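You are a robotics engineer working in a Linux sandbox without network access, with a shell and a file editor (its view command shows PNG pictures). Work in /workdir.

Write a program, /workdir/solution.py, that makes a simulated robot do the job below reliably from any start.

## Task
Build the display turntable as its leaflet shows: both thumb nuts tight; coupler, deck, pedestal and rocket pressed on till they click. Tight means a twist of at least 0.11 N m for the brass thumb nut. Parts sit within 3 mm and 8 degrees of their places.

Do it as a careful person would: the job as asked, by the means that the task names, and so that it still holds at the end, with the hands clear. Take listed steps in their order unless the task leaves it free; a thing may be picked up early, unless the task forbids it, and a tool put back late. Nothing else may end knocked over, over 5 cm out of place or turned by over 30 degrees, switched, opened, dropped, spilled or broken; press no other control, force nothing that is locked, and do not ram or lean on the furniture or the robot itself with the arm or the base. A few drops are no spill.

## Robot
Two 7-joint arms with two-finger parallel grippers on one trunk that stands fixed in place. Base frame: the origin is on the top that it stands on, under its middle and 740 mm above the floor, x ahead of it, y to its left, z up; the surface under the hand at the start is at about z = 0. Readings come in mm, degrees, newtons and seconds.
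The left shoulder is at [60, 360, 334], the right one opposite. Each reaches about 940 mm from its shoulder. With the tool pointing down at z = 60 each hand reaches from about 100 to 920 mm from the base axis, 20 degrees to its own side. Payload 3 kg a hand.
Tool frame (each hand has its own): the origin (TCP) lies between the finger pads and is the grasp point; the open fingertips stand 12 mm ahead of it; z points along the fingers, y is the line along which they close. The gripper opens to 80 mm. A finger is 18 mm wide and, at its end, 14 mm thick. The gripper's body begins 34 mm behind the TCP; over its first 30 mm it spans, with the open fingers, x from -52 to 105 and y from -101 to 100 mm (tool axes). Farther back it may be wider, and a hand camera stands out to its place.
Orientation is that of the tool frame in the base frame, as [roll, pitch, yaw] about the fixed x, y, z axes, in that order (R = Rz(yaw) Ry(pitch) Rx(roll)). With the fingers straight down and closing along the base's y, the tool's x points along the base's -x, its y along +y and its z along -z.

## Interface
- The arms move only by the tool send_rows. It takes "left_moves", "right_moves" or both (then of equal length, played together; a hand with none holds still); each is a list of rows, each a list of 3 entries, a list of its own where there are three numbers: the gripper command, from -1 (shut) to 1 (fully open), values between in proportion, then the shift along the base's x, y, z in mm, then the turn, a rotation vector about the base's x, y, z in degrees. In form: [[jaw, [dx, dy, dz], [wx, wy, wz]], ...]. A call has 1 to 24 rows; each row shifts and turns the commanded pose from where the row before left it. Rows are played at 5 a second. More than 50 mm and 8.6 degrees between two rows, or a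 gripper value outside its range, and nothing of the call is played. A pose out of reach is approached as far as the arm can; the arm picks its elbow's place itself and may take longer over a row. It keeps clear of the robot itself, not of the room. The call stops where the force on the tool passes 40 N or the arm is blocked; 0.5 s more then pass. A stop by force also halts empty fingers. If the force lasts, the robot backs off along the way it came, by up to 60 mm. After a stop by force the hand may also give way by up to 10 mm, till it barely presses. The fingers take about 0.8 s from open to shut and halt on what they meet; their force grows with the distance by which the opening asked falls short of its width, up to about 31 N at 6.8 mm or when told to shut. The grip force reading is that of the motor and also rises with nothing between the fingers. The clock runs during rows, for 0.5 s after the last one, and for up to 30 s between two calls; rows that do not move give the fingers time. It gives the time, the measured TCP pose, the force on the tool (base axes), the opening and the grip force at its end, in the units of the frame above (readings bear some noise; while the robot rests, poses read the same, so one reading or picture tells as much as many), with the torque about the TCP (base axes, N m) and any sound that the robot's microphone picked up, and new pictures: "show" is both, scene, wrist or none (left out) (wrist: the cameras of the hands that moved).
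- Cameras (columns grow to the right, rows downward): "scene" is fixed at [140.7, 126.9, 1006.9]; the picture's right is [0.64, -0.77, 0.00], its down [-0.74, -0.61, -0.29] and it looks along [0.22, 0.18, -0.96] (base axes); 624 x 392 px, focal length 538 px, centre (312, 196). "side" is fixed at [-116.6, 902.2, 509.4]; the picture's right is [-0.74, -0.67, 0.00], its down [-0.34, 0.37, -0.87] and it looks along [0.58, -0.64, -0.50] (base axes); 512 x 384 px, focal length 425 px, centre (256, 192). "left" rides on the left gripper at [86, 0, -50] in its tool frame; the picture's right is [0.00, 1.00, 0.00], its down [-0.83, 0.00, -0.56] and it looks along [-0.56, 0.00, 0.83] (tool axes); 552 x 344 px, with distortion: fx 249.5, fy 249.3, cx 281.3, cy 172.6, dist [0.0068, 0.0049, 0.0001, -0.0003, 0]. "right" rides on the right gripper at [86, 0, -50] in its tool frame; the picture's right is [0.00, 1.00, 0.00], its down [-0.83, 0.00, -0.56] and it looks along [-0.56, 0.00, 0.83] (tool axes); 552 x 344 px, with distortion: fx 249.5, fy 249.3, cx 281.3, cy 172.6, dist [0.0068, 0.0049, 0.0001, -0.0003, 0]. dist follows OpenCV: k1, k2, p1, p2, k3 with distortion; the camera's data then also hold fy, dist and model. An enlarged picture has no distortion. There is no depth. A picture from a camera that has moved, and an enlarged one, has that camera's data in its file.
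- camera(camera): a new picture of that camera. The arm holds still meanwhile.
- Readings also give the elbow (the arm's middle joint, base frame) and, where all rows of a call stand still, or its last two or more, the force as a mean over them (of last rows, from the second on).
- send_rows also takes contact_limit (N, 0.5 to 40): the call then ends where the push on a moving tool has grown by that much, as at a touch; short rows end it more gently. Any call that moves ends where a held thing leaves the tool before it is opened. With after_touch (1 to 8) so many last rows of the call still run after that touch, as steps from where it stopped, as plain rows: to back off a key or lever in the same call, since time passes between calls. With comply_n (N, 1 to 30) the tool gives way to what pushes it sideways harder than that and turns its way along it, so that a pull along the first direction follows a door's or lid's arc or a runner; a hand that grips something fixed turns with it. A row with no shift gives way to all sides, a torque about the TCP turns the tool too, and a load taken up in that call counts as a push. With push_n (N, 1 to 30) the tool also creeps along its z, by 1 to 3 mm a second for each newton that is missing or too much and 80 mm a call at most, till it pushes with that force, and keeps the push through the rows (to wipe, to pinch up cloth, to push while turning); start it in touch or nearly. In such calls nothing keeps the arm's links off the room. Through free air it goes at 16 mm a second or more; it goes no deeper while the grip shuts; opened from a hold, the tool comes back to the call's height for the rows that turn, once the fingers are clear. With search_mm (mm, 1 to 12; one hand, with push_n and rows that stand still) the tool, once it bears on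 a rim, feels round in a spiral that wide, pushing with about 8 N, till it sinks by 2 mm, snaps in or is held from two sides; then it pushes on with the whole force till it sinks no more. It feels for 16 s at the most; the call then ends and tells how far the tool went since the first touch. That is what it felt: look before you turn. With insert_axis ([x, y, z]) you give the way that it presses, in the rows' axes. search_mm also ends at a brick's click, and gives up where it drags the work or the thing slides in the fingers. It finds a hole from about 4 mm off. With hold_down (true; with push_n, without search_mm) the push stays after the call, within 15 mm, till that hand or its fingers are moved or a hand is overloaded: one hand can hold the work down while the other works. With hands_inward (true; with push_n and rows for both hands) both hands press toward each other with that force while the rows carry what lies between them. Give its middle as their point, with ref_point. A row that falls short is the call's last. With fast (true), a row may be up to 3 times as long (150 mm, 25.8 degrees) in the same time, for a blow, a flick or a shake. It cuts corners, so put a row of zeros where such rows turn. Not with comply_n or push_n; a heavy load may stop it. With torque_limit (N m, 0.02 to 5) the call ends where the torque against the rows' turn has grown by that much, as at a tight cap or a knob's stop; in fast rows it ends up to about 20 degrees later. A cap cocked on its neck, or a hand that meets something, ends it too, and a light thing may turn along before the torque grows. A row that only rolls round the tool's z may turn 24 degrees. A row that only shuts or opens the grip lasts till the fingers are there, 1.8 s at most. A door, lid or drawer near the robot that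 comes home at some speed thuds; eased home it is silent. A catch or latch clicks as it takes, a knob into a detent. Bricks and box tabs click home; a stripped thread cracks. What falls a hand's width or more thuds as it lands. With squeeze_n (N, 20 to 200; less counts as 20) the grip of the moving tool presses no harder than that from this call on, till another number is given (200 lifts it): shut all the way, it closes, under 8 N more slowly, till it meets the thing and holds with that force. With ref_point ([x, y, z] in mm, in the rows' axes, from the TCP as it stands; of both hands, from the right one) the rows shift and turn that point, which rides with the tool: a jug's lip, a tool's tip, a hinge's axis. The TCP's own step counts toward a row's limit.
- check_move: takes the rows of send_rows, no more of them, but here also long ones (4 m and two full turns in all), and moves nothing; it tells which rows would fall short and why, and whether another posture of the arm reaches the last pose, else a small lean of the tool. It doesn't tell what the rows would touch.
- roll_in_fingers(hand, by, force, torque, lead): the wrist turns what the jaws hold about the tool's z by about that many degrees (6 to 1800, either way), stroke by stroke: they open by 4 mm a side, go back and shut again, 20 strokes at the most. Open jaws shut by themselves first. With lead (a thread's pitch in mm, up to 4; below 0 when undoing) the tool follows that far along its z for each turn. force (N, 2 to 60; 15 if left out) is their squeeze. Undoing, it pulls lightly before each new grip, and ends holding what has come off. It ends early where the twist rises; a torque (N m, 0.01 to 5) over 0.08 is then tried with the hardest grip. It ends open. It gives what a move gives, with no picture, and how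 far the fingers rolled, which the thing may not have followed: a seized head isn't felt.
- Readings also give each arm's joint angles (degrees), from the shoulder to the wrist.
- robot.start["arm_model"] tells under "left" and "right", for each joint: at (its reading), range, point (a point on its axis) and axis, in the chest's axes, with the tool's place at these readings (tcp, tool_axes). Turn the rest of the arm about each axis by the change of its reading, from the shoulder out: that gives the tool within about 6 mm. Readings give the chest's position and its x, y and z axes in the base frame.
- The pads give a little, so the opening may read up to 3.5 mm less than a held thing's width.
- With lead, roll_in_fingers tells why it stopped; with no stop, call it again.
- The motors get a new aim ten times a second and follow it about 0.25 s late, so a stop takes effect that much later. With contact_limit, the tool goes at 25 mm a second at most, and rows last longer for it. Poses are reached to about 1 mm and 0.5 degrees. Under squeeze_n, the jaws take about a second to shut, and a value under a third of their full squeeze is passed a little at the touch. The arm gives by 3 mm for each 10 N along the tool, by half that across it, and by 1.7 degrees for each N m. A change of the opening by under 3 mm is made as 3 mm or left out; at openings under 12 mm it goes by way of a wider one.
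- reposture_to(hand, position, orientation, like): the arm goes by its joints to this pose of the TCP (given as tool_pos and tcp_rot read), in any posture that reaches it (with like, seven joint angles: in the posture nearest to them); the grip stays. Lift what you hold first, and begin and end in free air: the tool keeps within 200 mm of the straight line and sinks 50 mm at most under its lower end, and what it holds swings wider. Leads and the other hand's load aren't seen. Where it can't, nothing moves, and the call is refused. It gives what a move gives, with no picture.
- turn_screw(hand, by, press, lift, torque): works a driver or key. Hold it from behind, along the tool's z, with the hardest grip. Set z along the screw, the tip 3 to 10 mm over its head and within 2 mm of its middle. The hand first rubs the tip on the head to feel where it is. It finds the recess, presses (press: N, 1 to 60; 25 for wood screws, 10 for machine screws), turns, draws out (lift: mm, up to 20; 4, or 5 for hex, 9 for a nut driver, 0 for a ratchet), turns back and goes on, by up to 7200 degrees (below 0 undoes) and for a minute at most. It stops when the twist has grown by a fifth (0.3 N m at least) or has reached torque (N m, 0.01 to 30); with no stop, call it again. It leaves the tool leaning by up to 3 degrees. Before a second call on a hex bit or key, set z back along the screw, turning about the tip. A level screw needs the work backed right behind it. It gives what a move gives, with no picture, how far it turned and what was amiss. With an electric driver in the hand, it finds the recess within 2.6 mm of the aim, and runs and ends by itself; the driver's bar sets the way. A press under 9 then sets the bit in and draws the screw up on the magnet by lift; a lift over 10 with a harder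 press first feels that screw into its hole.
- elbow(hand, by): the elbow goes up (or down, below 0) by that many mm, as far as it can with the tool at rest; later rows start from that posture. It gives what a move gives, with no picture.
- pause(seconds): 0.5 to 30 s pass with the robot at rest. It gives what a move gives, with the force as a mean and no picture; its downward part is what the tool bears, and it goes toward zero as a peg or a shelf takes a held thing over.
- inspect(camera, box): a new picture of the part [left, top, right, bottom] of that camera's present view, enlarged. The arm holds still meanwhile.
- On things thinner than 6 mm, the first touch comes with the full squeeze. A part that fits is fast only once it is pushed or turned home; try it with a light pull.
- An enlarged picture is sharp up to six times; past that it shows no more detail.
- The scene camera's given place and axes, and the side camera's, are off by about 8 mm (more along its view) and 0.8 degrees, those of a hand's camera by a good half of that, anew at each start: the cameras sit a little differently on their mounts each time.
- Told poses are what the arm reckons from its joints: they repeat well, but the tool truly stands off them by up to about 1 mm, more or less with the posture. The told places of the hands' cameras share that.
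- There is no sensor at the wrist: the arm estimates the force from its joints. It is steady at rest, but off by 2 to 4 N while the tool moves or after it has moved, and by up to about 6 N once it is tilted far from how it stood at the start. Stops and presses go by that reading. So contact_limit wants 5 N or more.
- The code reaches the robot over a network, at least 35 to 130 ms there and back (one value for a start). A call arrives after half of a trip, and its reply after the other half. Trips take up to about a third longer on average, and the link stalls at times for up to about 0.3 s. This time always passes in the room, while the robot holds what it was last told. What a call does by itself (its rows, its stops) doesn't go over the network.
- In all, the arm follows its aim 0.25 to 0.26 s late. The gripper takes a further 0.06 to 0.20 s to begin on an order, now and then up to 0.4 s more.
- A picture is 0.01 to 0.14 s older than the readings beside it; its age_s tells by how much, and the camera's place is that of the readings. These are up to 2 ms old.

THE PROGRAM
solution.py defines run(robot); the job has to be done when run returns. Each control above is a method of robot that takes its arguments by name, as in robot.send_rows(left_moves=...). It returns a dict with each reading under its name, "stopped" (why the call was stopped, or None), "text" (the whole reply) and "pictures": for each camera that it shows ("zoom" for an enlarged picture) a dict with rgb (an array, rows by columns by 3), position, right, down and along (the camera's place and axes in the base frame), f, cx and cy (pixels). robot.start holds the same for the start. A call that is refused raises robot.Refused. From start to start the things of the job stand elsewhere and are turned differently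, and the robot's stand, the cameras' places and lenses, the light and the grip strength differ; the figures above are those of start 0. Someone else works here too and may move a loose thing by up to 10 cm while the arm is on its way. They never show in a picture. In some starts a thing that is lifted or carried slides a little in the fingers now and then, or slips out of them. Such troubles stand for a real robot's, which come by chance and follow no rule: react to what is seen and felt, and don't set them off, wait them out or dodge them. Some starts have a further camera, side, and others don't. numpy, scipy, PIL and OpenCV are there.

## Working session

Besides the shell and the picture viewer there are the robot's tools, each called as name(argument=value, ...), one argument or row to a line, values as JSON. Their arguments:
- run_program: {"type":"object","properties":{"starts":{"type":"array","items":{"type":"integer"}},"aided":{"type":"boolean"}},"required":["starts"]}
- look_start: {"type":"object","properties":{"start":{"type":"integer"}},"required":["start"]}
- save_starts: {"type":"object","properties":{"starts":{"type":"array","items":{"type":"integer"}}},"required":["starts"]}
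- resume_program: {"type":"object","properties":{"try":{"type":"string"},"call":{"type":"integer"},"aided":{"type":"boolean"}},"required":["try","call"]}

Start 0 reads:
time: 0.0
left_tool_pos: [437.1, 509.9, 321.3]
left_tcp_rot: [180.0, -0.1, -180.0]
left_ft_force: [0.0, 0.0, 0.0]
left_moment: [0.0, 0.0, 0.0]
left_opening: 80.0
left_grip_force: 0.0
left_joint angles: [-24.6, -24.1, 2.8, 145.1, 1.3, 59.0, -22.8]
left_elbow: [12.9, 334.2, 655.8]
right_tool_pos: [556.9, 84.1, 325.1]
right_tcp_rot: [180.0, 0.0, -180.0]
right_ft_force: [0.0, 0.0, 0.0]
right_moment: [0.0, 0.0, 0.0]
right_opening: 80.0
right_grip_force: 0.1
right_joint angles: [38.6, 21.3, 3.8, 90.6, -1.5, 68.2, 42.7]
right_elbow: [205.8, -235.9, 599.1]
chest position: [-0.1, 0.1, 334.1]
chest axes: [[1.0, 0.0, 0.0], [0.0, 1.0, 0.0], [0.0, 0.0, 1.0]]
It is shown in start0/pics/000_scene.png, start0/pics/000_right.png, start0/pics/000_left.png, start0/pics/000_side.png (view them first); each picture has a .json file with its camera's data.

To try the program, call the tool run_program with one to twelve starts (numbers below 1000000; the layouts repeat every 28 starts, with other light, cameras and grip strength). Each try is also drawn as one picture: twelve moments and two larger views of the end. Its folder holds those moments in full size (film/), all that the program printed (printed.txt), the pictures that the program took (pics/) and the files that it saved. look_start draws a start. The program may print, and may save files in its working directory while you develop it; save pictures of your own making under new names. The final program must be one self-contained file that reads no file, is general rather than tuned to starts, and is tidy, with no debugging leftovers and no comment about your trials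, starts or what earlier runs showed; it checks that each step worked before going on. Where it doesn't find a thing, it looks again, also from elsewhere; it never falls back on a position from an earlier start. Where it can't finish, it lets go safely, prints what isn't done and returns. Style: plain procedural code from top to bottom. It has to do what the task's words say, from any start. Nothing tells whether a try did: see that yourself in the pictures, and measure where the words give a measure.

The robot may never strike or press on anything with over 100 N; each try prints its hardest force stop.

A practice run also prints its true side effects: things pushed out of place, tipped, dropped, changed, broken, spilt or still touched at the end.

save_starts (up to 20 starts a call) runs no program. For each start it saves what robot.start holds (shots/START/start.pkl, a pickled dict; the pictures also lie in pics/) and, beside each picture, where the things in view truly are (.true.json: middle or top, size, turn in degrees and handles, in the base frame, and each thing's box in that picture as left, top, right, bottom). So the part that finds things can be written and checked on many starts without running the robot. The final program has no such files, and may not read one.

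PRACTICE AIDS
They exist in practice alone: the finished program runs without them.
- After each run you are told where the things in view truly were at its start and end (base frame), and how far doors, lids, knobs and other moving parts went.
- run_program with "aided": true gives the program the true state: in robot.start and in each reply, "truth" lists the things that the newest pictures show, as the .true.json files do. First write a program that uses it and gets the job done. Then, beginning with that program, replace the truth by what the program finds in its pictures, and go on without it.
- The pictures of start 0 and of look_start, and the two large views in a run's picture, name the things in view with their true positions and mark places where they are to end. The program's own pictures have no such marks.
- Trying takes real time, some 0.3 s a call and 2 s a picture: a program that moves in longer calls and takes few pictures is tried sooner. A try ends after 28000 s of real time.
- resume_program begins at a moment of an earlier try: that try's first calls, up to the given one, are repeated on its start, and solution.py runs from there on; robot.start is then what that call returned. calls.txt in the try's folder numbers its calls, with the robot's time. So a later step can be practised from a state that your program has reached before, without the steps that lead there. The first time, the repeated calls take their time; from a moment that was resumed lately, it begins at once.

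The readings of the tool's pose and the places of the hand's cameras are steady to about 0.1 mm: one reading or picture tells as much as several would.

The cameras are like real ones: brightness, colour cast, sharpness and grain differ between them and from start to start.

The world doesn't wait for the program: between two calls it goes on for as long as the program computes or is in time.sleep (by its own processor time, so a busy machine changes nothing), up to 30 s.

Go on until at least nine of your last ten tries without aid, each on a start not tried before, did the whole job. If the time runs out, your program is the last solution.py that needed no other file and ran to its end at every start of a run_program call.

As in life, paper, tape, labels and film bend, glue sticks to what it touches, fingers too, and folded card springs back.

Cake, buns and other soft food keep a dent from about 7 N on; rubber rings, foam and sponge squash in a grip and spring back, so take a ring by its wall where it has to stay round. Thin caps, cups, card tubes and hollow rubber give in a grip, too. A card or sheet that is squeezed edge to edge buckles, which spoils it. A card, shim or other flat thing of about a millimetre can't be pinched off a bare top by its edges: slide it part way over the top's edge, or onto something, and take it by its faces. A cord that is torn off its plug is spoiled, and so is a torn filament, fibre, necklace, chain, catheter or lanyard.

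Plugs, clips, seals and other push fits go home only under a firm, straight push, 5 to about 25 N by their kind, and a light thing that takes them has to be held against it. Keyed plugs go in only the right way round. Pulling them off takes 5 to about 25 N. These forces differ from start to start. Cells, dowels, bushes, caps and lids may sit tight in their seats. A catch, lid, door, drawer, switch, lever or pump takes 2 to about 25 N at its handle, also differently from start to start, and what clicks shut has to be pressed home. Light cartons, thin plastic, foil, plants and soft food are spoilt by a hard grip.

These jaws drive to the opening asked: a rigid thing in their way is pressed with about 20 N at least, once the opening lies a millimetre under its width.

```bash
cd /workdir; ls -laR . | head -50; cat start0/pics/*.json; nproc; free -g; python3 -c "import cv2, scipy, numpy; print(cv2.__version__, scipy.__version__, numpy.__version__)"; pip list 2>/dev/null
```

```text
.:
total 16
drwxr-xr-x  4 agent agent 4096 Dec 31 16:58 .
drwxr-xr-x 22 root  root  4096 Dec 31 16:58 ..
drwxr-xr-x  2 agent agent 4096 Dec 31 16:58 pics
drwxr-xr-x  3 agent agent 4096 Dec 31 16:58 start0

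./pics:
total 8
drwxr-xr-x 2 agent agent 4096 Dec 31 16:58 .
drwxr-xr-x 4 agent agent 4096 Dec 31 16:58 ..

./start0:
total 12
drwxr-xr-x 3 agent agent 4096 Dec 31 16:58 .
drwxr-xr-x 4 agent agent 4096 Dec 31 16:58 ..
drwxr-xr-x 2 agent agent 4096 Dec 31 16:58 pics

./start0/pics:
total 1300
drwxr-xr-x 2 agent agent   4096 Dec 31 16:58 .
drwxr-xr-x 3 agent agent   4096 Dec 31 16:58 ..
-rw-r--r-- 1 agent agent    270 Jan  1  1970 000_left.json
-rw-r--r-- 1 agent agent 260971 Jan  1  1970 000_left.png
-rw-r--r-- 1 agent agent    270 Jan  1  1970 000_right.json
-rw-r--r-- 1 agent agent 299894 Jan  1  1970 000_right.png
-rw-r--r-- 1 agent agent    196 Jan  1  1970 000_scene.json
-rw-r--r-- 1 agent agent 391468 Jan  1  1970 000_scene.png
-rw-r--r-- 1 agent agent    196 Jan  1  1970 000_side.json
-rw-r--r-- 1 agent agent 346023 Jan  1  1970 000_side.png
{"position": [351.9, 510.1, 371.5], "right": [-0.0011, 1.0, 0.0012], "down": [0.8282, 0.0003, 0.5604], "along": [0.5604, 0.0016, -0.8282], "f": 249.5, "cx": 281.3, "cy": 172.6, "fy": 249.3, "dist": [0.0068, 0.0049, 0.0001, -0.0003, 0], "model": "radial", "age_s": 0.106}{"position": [470.4, 84.5, 375.6], "right": [-0.0008, 1.0, 0.0015], "down": [0.8276, -0.0002, 0.5614], "along": [0.5614, 0.0016, -0.8276], "f": 249.5, "cx": 281.3, "cy": 172.6, "fy": 249.3, "dist": [0.0068, 0.0049, 0.0001, -0.0003, 0], "model": "radial", "age_s": 0.113}{"position": [140.7, 126.9, 1006.9], "right": [0.6369, -0.7709, 0.0], "down": [-0.7377, -0.6095, -0.2904], "along": [0.2238, 0.1849, -0.9569], "f": 538.5, "cx": 312.0, "cy": 196.0, "age_s": 0.114}{"position": [-116.6, 902.2, 509.4], "right": [-0.7406, -0.672, 0.0], "down": [-0.3351, 0.3694, -0.8667], "along": [0.5824, -0.6419, -0.4987], "f": 425.4, "cx": 256.0, "cy": 192.0, "age_s": 0.093}2
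               total        used        free      shared  buff/cache   available
Mem:               3           0           3           0           0           3
Swap:              0           0           0
4.12.0 1.16.1 2.3.5
```

View /workdir/start0/pics/000_scene.png

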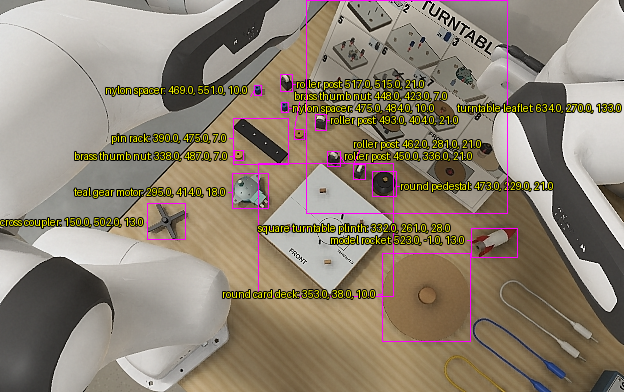

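View /workdir/start0/pics/000_right.png

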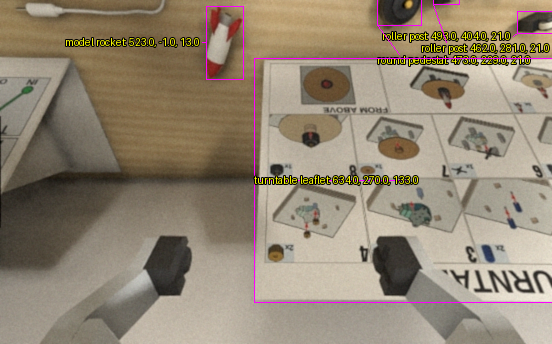

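View /workdir/start0/pics/000_left.png

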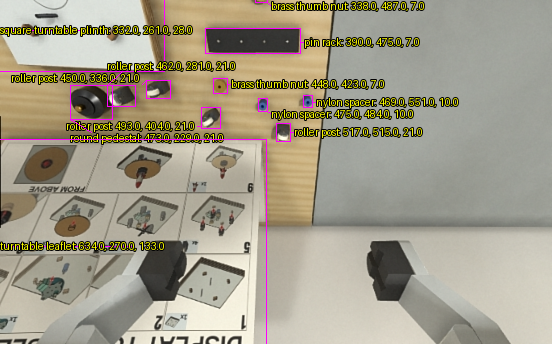

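View /workdir/start0/pics/000_side.png

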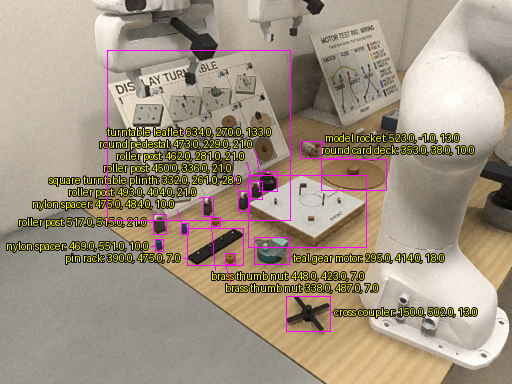

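save_starts(
  starts=[0,1,2,3,4,5,6,7,8,9,10,11,12,13],
)

```text
shots/0: start.pkl, pics/000_scene.true.json, pics/000_right.true.json, pics/000_left.true.json, pics/000_side.true.json
shots/1: start.pkl, pics/000_scene.true.json, pics/000_right.true.json, pics/000_left.true.json, pics/000_side.true.json
shots/2: start.pkl, pics/000_scene.true.json, pics/000_right.true.json, pics/000_left.true.json, pics/000_side.true.json
shots/3: start.pkl, pics/000_scene.true.json, pics/000_right.true.json, pics/000_left.true.json, pics/000_side.true.json
shots/4: start.pkl, pics/000_scene.true.json, pics/000_right.true.json, pics/000_left.true.json, pics/000_side.true.json
shots/5: start.pkl, pics/000_scene.true.json, pics/000_right.true.json, pics/000_left.true.json, pics/000_side.true.json
shots/6: start.pkl, pics/000_scene.true.json, pics/000_right.true.json, pics/000_left.true.json, pics/000_side.true.json
shots/7: start.pkl, pics/000_scene.true.json, pics/000_right.true.json, pics/000_left.true.json, pics/000_side.true.json
shots/8: start.pkl, pics/000_scene.true.json, pics/000_right.true.json, pics/000_left.true.json, pics/000_side.true.json
shots/9: start.pkl, pics/000_scene.true.json, pics/000_right.true.json, pics/000_left.true.json, pics/000_side.true.json
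shots/10: start.pkl, pics/000_scene.true.json, pics/000_right.true.json, pics/000_left.true.json, pics/000_side.true.json
shots/11: start.pkl, pics/000_scene.true.json, pics/000_right.true.json, pics/000_left.true.json, pics/000_side.true.json
shots/12: start.pkl, pics/000_scene.true.json, pics/000_right.true.json, pics/000_left.true.json, pics/000_side.true.json
shots/13: start.pkl, pics/000_scene.true.json, pics/000_right.true.json, pics/000_left.true.json, pics/000_side.true.json
```

save_starts(
  starts=[14,15,16,17,18,19,20,21,22,23,24,25,26,27],
)

```text
shots/14: start.pkl, pics/000_scene.true.json, pics/000_right.true.json, pics/000_left.true.json, pics/000_side.true.json
shots/15: start.pkl, pics/000_scene.true.json, pics/000_right.true.json, pics/000_left.true.json, pics/000_side.true.json
shots/16: start.pkl, pics/000_scene.true.json, pics/000_right.true.json, pics/000_left.true.json, pics/000_side.true.json
shots/17: start.pkl, pics/000_scene.true.json, pics/000_right.true.json, pics/000_left.true.json, pics/000_side.true.json
shots/18: start.pkl, pics/000_scene.true.json, pics/000_right.true.json, pics/000_left.true.json, pics/000_side.true.json
shots/19: start.pkl, pics/000_scene.true.json, pics/000_right.true.json, pics/000_left.true.json, pics/000_side.true.json
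shots/20: start.pkl, pics/000_scene.true.json, pics/000_right.true.json, pics/000_left.true.json, pics/000_side.true.json
shots/21: start.pkl, pics/000_scene.true.json, pics/000_right.true.json, pics/000_left.true.json, pics/000_side.true.json
shots/22: start.pkl, pics/000_scene.true.json, pics/000_right.true.json, pics/000_left.true.json, pics/000_side.true.json
shots/23: start.pkl, pics/000_scene.true.json, pics/000_right.true.json, pics/000_left.true.json, pics/000_side.true.json
shots/24: start.pkl, pics/000_scene.true.json, pics/000_right.true.json, pics/000_left.true.json, pics/000_side.true.json
shots/25: start.pkl, pics/000_scene.true.json, pics/000_right.true.json, pics/000_left.true.json, pics/000_side.true.json
shots/26: start.pkl, pics/000_scene.true.json, pics/000_right.true.json, pics/000_left.true.json, pics/000_side.true.json
shots/27: start.pkl, pics/000_scene.true.json, pics/000_right.true.json, pics/000_left.true.json, pics/000_side.true.json
```

```bash
cd /workdir; ls shots/0 shots/0/pics; cat shots/0/pics/000_scene.true.json; python3 -c "
import pickle
d=pickle.load(open('shots/0/start.pkl','rb'))
for k,v in d.items():
    if k=='pictures':
        for c,p in v.items(): print(c,{a:(b if a!='rgb' else b.shape) for a,b in p.items()})
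    else: print(k,repr(v))
"
```

```text
shots/0:
pics
start.pkl

shots/0/pics:
000_left.json
000_left.png
000_left.true.json
000_right.json
000_right.png
000_right.true.json
000_scene.json
000_scene.png
000_scene.true.json
000_side.json
000_side.png
000_side.true.json
{"time_s": 0.0, "things": [{"name": "square turntable plinth", "centre": [332.0, 261.0, 28.0], "size": [180.0, 180.0, 56.0], "yaw": -92.0, "tilt": 0, "foot_top_z": [0.0, 57.0], "box": [258, 163, 393, 296]}, {"name": "teal gear motor", "centre": [295.0, 414.0, 18.0], "size": [72.0, 74.0, 36.0], "yaw": -90.0, "tilt": 0, "foot_top_z": [0.0, 36.0], "box": [232, 173, 268, 208]}, {"name": "nylon spacer", "centre": [469.0, 551.0, 10.0], "size": [12.0, 12.0, 20.0], "yaw": 31.0, "tilt": 0, "foot_top_z": [0.0, 20.0], "box": [254, 85, 261, 95]}, {"name": "nylon spacer", "centre": [475.0, 484.0, 10.0], "size": [12.0, 12.0, 20.0], "yaw": -8.0, "tilt": 0, "foot_top_z": [0.0, 20.0], "box": [281, 102, 288, 112]}, {"name": "roller post", "centre": [450.0, 336.0, 21.0], "size": [20.0, 14.0, 41.0], "yaw": 97.0, "tilt": 0, "foot_top_z": [0.0, 41.0], "box": [327, 151, 340, 166]}, {"name": "roller post", "centre": [493.0, 404.0, 21.0], "size": [20.0, 14.0, 41.0], "yaw": -63.0, "tilt": 0, "foot_top_z": [0.0, 41.0], "box": [315, 114, 326, 130]}, {"name": "roller post", "centre": [517.0, 515.0, 21.0], "size": [20.0, 14.0, 41.0], "yaw": 80.0, "tilt": 0, "foot_top_z": [0.0, 41.0], "box": [280, 74, 292, 91]}, {"name": "roller post", "centre": [462.0, 281.0, 21.0], "size": [20.0, 14.0, 41.0], "yaw": -166.0, "tilt": 0, "foot_top_z": [0.0, 41.0], "box": [353, 164, 365, 179]}, {"name": "brass thumb nut", "centre": [448.0, 423.0, 7.0], "size": [18.0, 18.0, 13.0], "yaw": -144.0, "tilt": 0, "foot_top_z": [0.0, 13.0], "box": [294, 129, 304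, 139]}, {"name": "brass thumb nut", "centre": [338.0, 487.0, 7.0], "size": [18.0, 18.0, 13.0], "yaw": 136.0, "tilt": 0, "foot_top_z": [0.0, 13.0], "box": [234, 150, 243, 160]}, {"name": "cross coupler", "centre": [150.0, 502.0, 13.0], "size": [77.0, 77.0, 26.0], "yaw": 68.0, "tilt": 0, "foot_top_z": [0.0, 26.0], "box": [147, 203, 185, 239]}, {"name": "round card deck", "centre": [353.0, 38.0, 10.0], "size": [160.0, 160.0, 20.0], "yaw": -80.0, "tilt": 0, "foot_top_z": [0.0, 20.0], "box": [382, 253, 470, 341]}, {"name": "round pedestal", "centre": [473.0, 229.0, 21.0], "size": [44.0, 44.0, 41.0], "yaw": -166.0, "tilt": 0, "foot_top_z": [0.0, 41.0], "box": [372, 171, 396, 196]}, {"name": "model rocket", "centre": [523.0, -1.0, 13.0], "size": [46.0, 46.0, 87.0], "yaw": 60.0, "tilt": 95, "foot_top_z": [-23.0, 49.0], "box": [471, 228, 517, 257]}, {"name": "turntable leaflet", "centre": [634.0, 270.0, 133.0], "size": [420.0, 193.0, 265.0], "yaw": -90.0, "tilt": 0, "foot_top_z": [0.0, 265.0], "box": [306, 0, 507, 213]}, {"name": "pin rack", "centre": [390.0, 475.0, 7.0], "size": [122.0, 28.0, 14.0], "yaw": -90.0, "tilt": 0, "foot_top_z": [0.0, 14.0], "box": [233, 118, 288, 164]}]}stopped None
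text 'time: 0.0\nleft_tool_pos: [437.1, 509.9, 321.3]\nleft_tcp_rot: [180.0, -0.1, -180.0]\nleft_ft_force: [0.0, 0.0, 0.0]\nleft_moment: [0.0, 0.0, 0.0]\nleft_opening: 80.0\nleft_grip_force: 0.0\nleft_joint angles: [-24.6, -24.1, 2.8, 145.1, 1.3, 59.0, -22.8]\nleft_elbow: [12.9, 334.2, 655.8]\nright_tool_pos: [556.9, 84.1, 325.1]\nright_tcp_rot: [180.0, 0.0, -180.0]\nright_ft_force: [0.0, 0.0, 0.0]\nright_moment: [0.0, 0.0, 0.0]\nright_opening: 80.0\nright_grip_force: 0.1\nright_joint angles: [38.6, 21.3, 3.8, 90.6, -1.5, 68.2, 42.7]\nright_elbow: [205.8, -235.9, 599.1]\nchest position: [-0.1, 0.1, 334.1]\nchest axes: [[1.0, 0.0, 0.0], [0.0, 1.0, 0.0], [0.0, 0.0, 1.0]]'
time 0.0
left_tool_pos [437.1, 509.9, 321.3]
left_tcp_rot [180.0, -0.1, -180.0]
left_ft_force [0.0, 0.0, 0.0]
left_moment [0.0, 0.0, 0.0]
left_opening 80.0
left_grip_force 0.0
left_joint angles [-24.6, -24.1, 2.8, 145.1, 1.3, 59.0, -22.8]
left_elbow [12.9, 334.2, 655.8]
right_tool_pos [556.9, 84.1, 325.1]
right_tcp_rot [180.0, 0.0, -180.0]
right_ft_force [0.0, 0.0, 0.0]
right_moment [0.0, 0.0, 0.0]
right_opening 80.0
right_grip_force 0.1
right_joint angles [38.6, 21.3, 3.8, 90.6, -1.5, 68.2, 42.7]
right_elbow [205.8, -235.9, 599.1]
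chest position [-0.1, 0.1, 334.1]
chest axes [[1.0, 0.0, 0.0], [0.0, 1.0, 0.0], [0.0, 0.0, 1.0]]
scene {'position': array([ 140.7,  126.9, 1006.9]), 'right': array([ 0.6369, -0.7709,  0.    ]), 'down': array([-0.7377, -0.6095, -0.2904]), 'along': array([ 0.2238,  0.1849, -0.9569]), 'f': 538.5, 'cx': 312.0, 'cy': 196.0, 'age_s': 0.114, 'rgb': (392, 624, 3)}
right {'position': array([470.4,  84.5, 375.6]), 'right': array([-8.0e-04,  1.0e+00,  1.5e-03]), 'down': array([ 8.276e-01, -2.000e-04,  5.614e-01]), 'along': array([ 0.5614,  0.0016, -0.8276]), 'f': 249.5, 'cx': 281.3, 'cy': 172.6, 'fy': 249.3, 'dist': array([ 0.0068,  0.0049,  0.0001, -0.0003,  0.    ]), 'model': 'radial', 'age_s': 0.113, 'rgb': (344, 552, 3)}
left {'position': array([351.9, 510.1, 371.5]), 'right': array([-0.0011,  1.    ,  0.0012]), 'down': array([8.282e-01, 3.000e-04, 5.604e-01]), 'along': array([ 0.5604,  0.0016, -0.8282]), 'f': 249.5, 'cx': 281.3, 'cy': 172.6, 'fy': 249.3, 'dist': array([ 0.0068,  0.0049,  0.0001, -0.0003,  0.    ]), 'model': 'radial', 'age_s': 0.106, 'rgb': (344, 552, 3)}
side {'position': array([-116.6,  902.2,  509.4]), 'right': array([-0.7406, -0.672 ,  0.    ]), 'down': array([-0.3351,  0.3694, -0.8667]), 'along': array([ 0.5824, -0.6419, -0.4987]), 'f': 425.4, 'cx': 256.0, 'cy': 192.0, 'age_s': 0.093, 'rgb': (384, 512, 3)}
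arm_model {'left': {'at': [-24.63, -24.07, 2.8, 145.12, 1.33, 59.0, -22.76], 'range': [[-164.0, 164.0], [-99.0, 99.0], [-164.0, 164.0], [6.0, 174.0], [-164.0, 164.0], [-33.0, 179.0], [-209.0, 119.0]], 'point': [[60.0, 360.0, 0.0], [60.0, 360.0, 0.0], [-57.1, 306.3, 288.6], [12.9, 334.0, 322.2], [356.2, 475.9, 194.6], [356.2, 475.9, 194.6], [437.2, 509.9, 87.5]], 'axis': [[0.0, 0.0, -1.0], [-0.4167, 0.909, 0.0], [0.3707, 0.1699, -0.9131], [-0.3757, 0.9265, 0.0199], [-0.7898, -0.3313, 0.5161], [-0.3868, 0.9221, 0.0], [0.0013, 0.0005, 1.0]], 'slides': [False, False, False, False, False, False, False], 'tcp': [437.1, 509.9, -12.5], 'tool_axes': [[-1.0, 0.0, 0.0013], [0.0, 1.0, -0.0005], [-0.0013, -0.0005, -1.0]]}, 'right': {'at': [38.59, 21.29, 3.81, 90.62, -1.49, 68.15, 42.69], 'range': [[-164.0, 164.0], [-99.0, 99.0], [-164.0, 164.0], [6.0, 174.0], [-164.0, 164.0], [-33.0, 179.0], [-209.0, 119.0]], 'point': [[60.0, -360.0, 0.0], [60.0, -360.0, 0.0], [149.7, -288.5, 294.5], [206.2, -236.3, 264.6], [492.2, 24.6, 198.2], [492.2, 24.6, 198.2], [556.9, 84.2, 91.1]], 'axis': [[0.0, 0.0, 1.0], [-0.6237, 0.7817, 0.0], [0.2838, 0.2264, 0.9318], [-0.6707, 0.7414, 0.0241], [0.6822, 0.6293, -0.3723], [-0.678, 0.735, 0.0], [-0.0001, -0.0001, -1.0]], 'slides': [False, False, False, False, False, False, False], 'tcp': [556.9, 84.2, -8.9], 'tool_axes': [[-1.0, -0.0001, 0.0001], [-0.0001, 1.0, -0.0001], [-0.0001, -0.0001, -1.0]]}}
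```

```bash
cd /workdir; cat > summ.py <<'E'
import json,pickle,glob,numpy as np
for s in range(28):
    d=pickle.load(open(f'shots/{s}/start.pkl','rb'))
    th={}
    for f in sorted(glob.glob(f'shots/{s}/pics/*.true.json')):
        for t in json.load(open(f))['things']:
            th[(t['name'],tuple(t['centre']))]=t
    print('---',s,[c for c in ('scene','side','left','right') if c in d], 'L',d['left_tool_pos'],'R',d['right_tool_pos'],'cam',d['scene']['position'], d['chest position'])
    print('   ', '; '.join(f"{k[0].split()[-1]} {int(k[1][0])},{int(k[1][1])},{int(k[1][2])} y{int(t['yaw'])}"+(f" t{t['tilt']}" if t['tilt'] else '') for k,t in sorted(th.items())))
E
python3 summ.py
```

```text
Traceback (most recent call last):
  File "/workdir/summ.py", line 8, in <module>
    print('---',s,[c for c in ('scene','side','left','right') if c in d], 'L',d['left_tool_pos'],'R',d['right_tool_pos'],'cam',d['scene']['position'], d['chest position'])
                                                                                                                               ~^^^^^^^^^
KeyError: 'scene'
```

```bash
cd /workdir; mkdir -p v; python3 -c "
import cv2,numpy as np
for g in range(0,28,12):
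    ims=[]
    for s in range(g,g+12):
        if s<28:
            im=cv2.imread(f'shots/{s}/pics/000_scene.png'); im=cv2.resize(im,(624,392)); cv2.putText(im,str(s),(5,25),0,1,(0,0,255),2)
        else: im=np.zeros((392,624,3),np.uint8)
        ims.append(im)
    cv2.imwrite(f'v/scenes{g}.png',np.vstack([np.hstack(ims[i:i+3]) for i in range(0,12,3)]))
"
```

```text
(no output)
```

```bash
cd /workdir; sed -i "s/if c in d\]/if c in d['pictures']]/; s/d\['scene'\]/d['pictures']['scene']/" summ.py; python3 summ.py
```

```text
--- 0 ['scene', 'side', 'left', 'right'] L [437.1, 509.9, 321.3] R [556.9, 84.1, 325.1] cam [ 140.7  126.9 1006.9] [-0.1, 0.1, 334.1]
    nut 338,487,7 y136; nut 448,423,7 y-144; coupler 150,502,13 y68; rocket 523,-1,13 y60 t95; spacer 469,551,10 y31; spacer 475,484,10 y-8; rack 390,475,7 y-90; post 450,336,21 y97; post 462,281,21 y-166; post 493,404,21 y-63; post 517,515,21 y80; deck 353,38,10 y-80; pedestal 473,229,21 y-166; plinth 332,261,28 y-92; motor 295,414,18 y-90; leaflet 634,270,133 y-90
--- 1 ['scene', 'side', 'left', 'right'] L [456.6, 492.4, 335.0] R [577.3, 11.2, 266.0] cam [ 323.3   35.7 1033.7] [-0.1, 0.1, 334.1]Traceback (most recent call last):
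  File "/workdir/summ.py", line 9, in <module>
    print('   ', '; '.join(f"{k[0].split()[-1]} {int(k[1][0])},{int(k[1][1])},{int(k[1][2])} y{int(t['yaw'])}"+(f" t{t['tilt']}" if t['tilt'] else '') for k,t in sorted(th.items())))
                 ~~~~~~~~~^^^^^^^^^^^^^^^^^^^^^^^^^^^^^^^^^^^^^^^^^^^^^^^^^^^^^^^^^^^^^^^^^^^^^^^^^^^^^^^^^^^^^^^^^^^^^^^^^^^^^^^^^^^^^^^^^^^^^^^^^^^^^^^^^^^^^^^^^^^^^^^^^^^^^^^^^^^
  File "/workdir/summ.py", line 9, in <genexpr>
    print('   ', '; '.join(f"{k[0].split()[-1]} {int(k[1][0])},{int(k[1][1])},{int(k[1][2])} y{int(t['yaw'])}"+(f" t{t['tilt']}" if t['tilt'] else '') for k,t in sorted(th.items())))
                                                                                                   ~^^^^^^^
KeyError: 'yaw'
```

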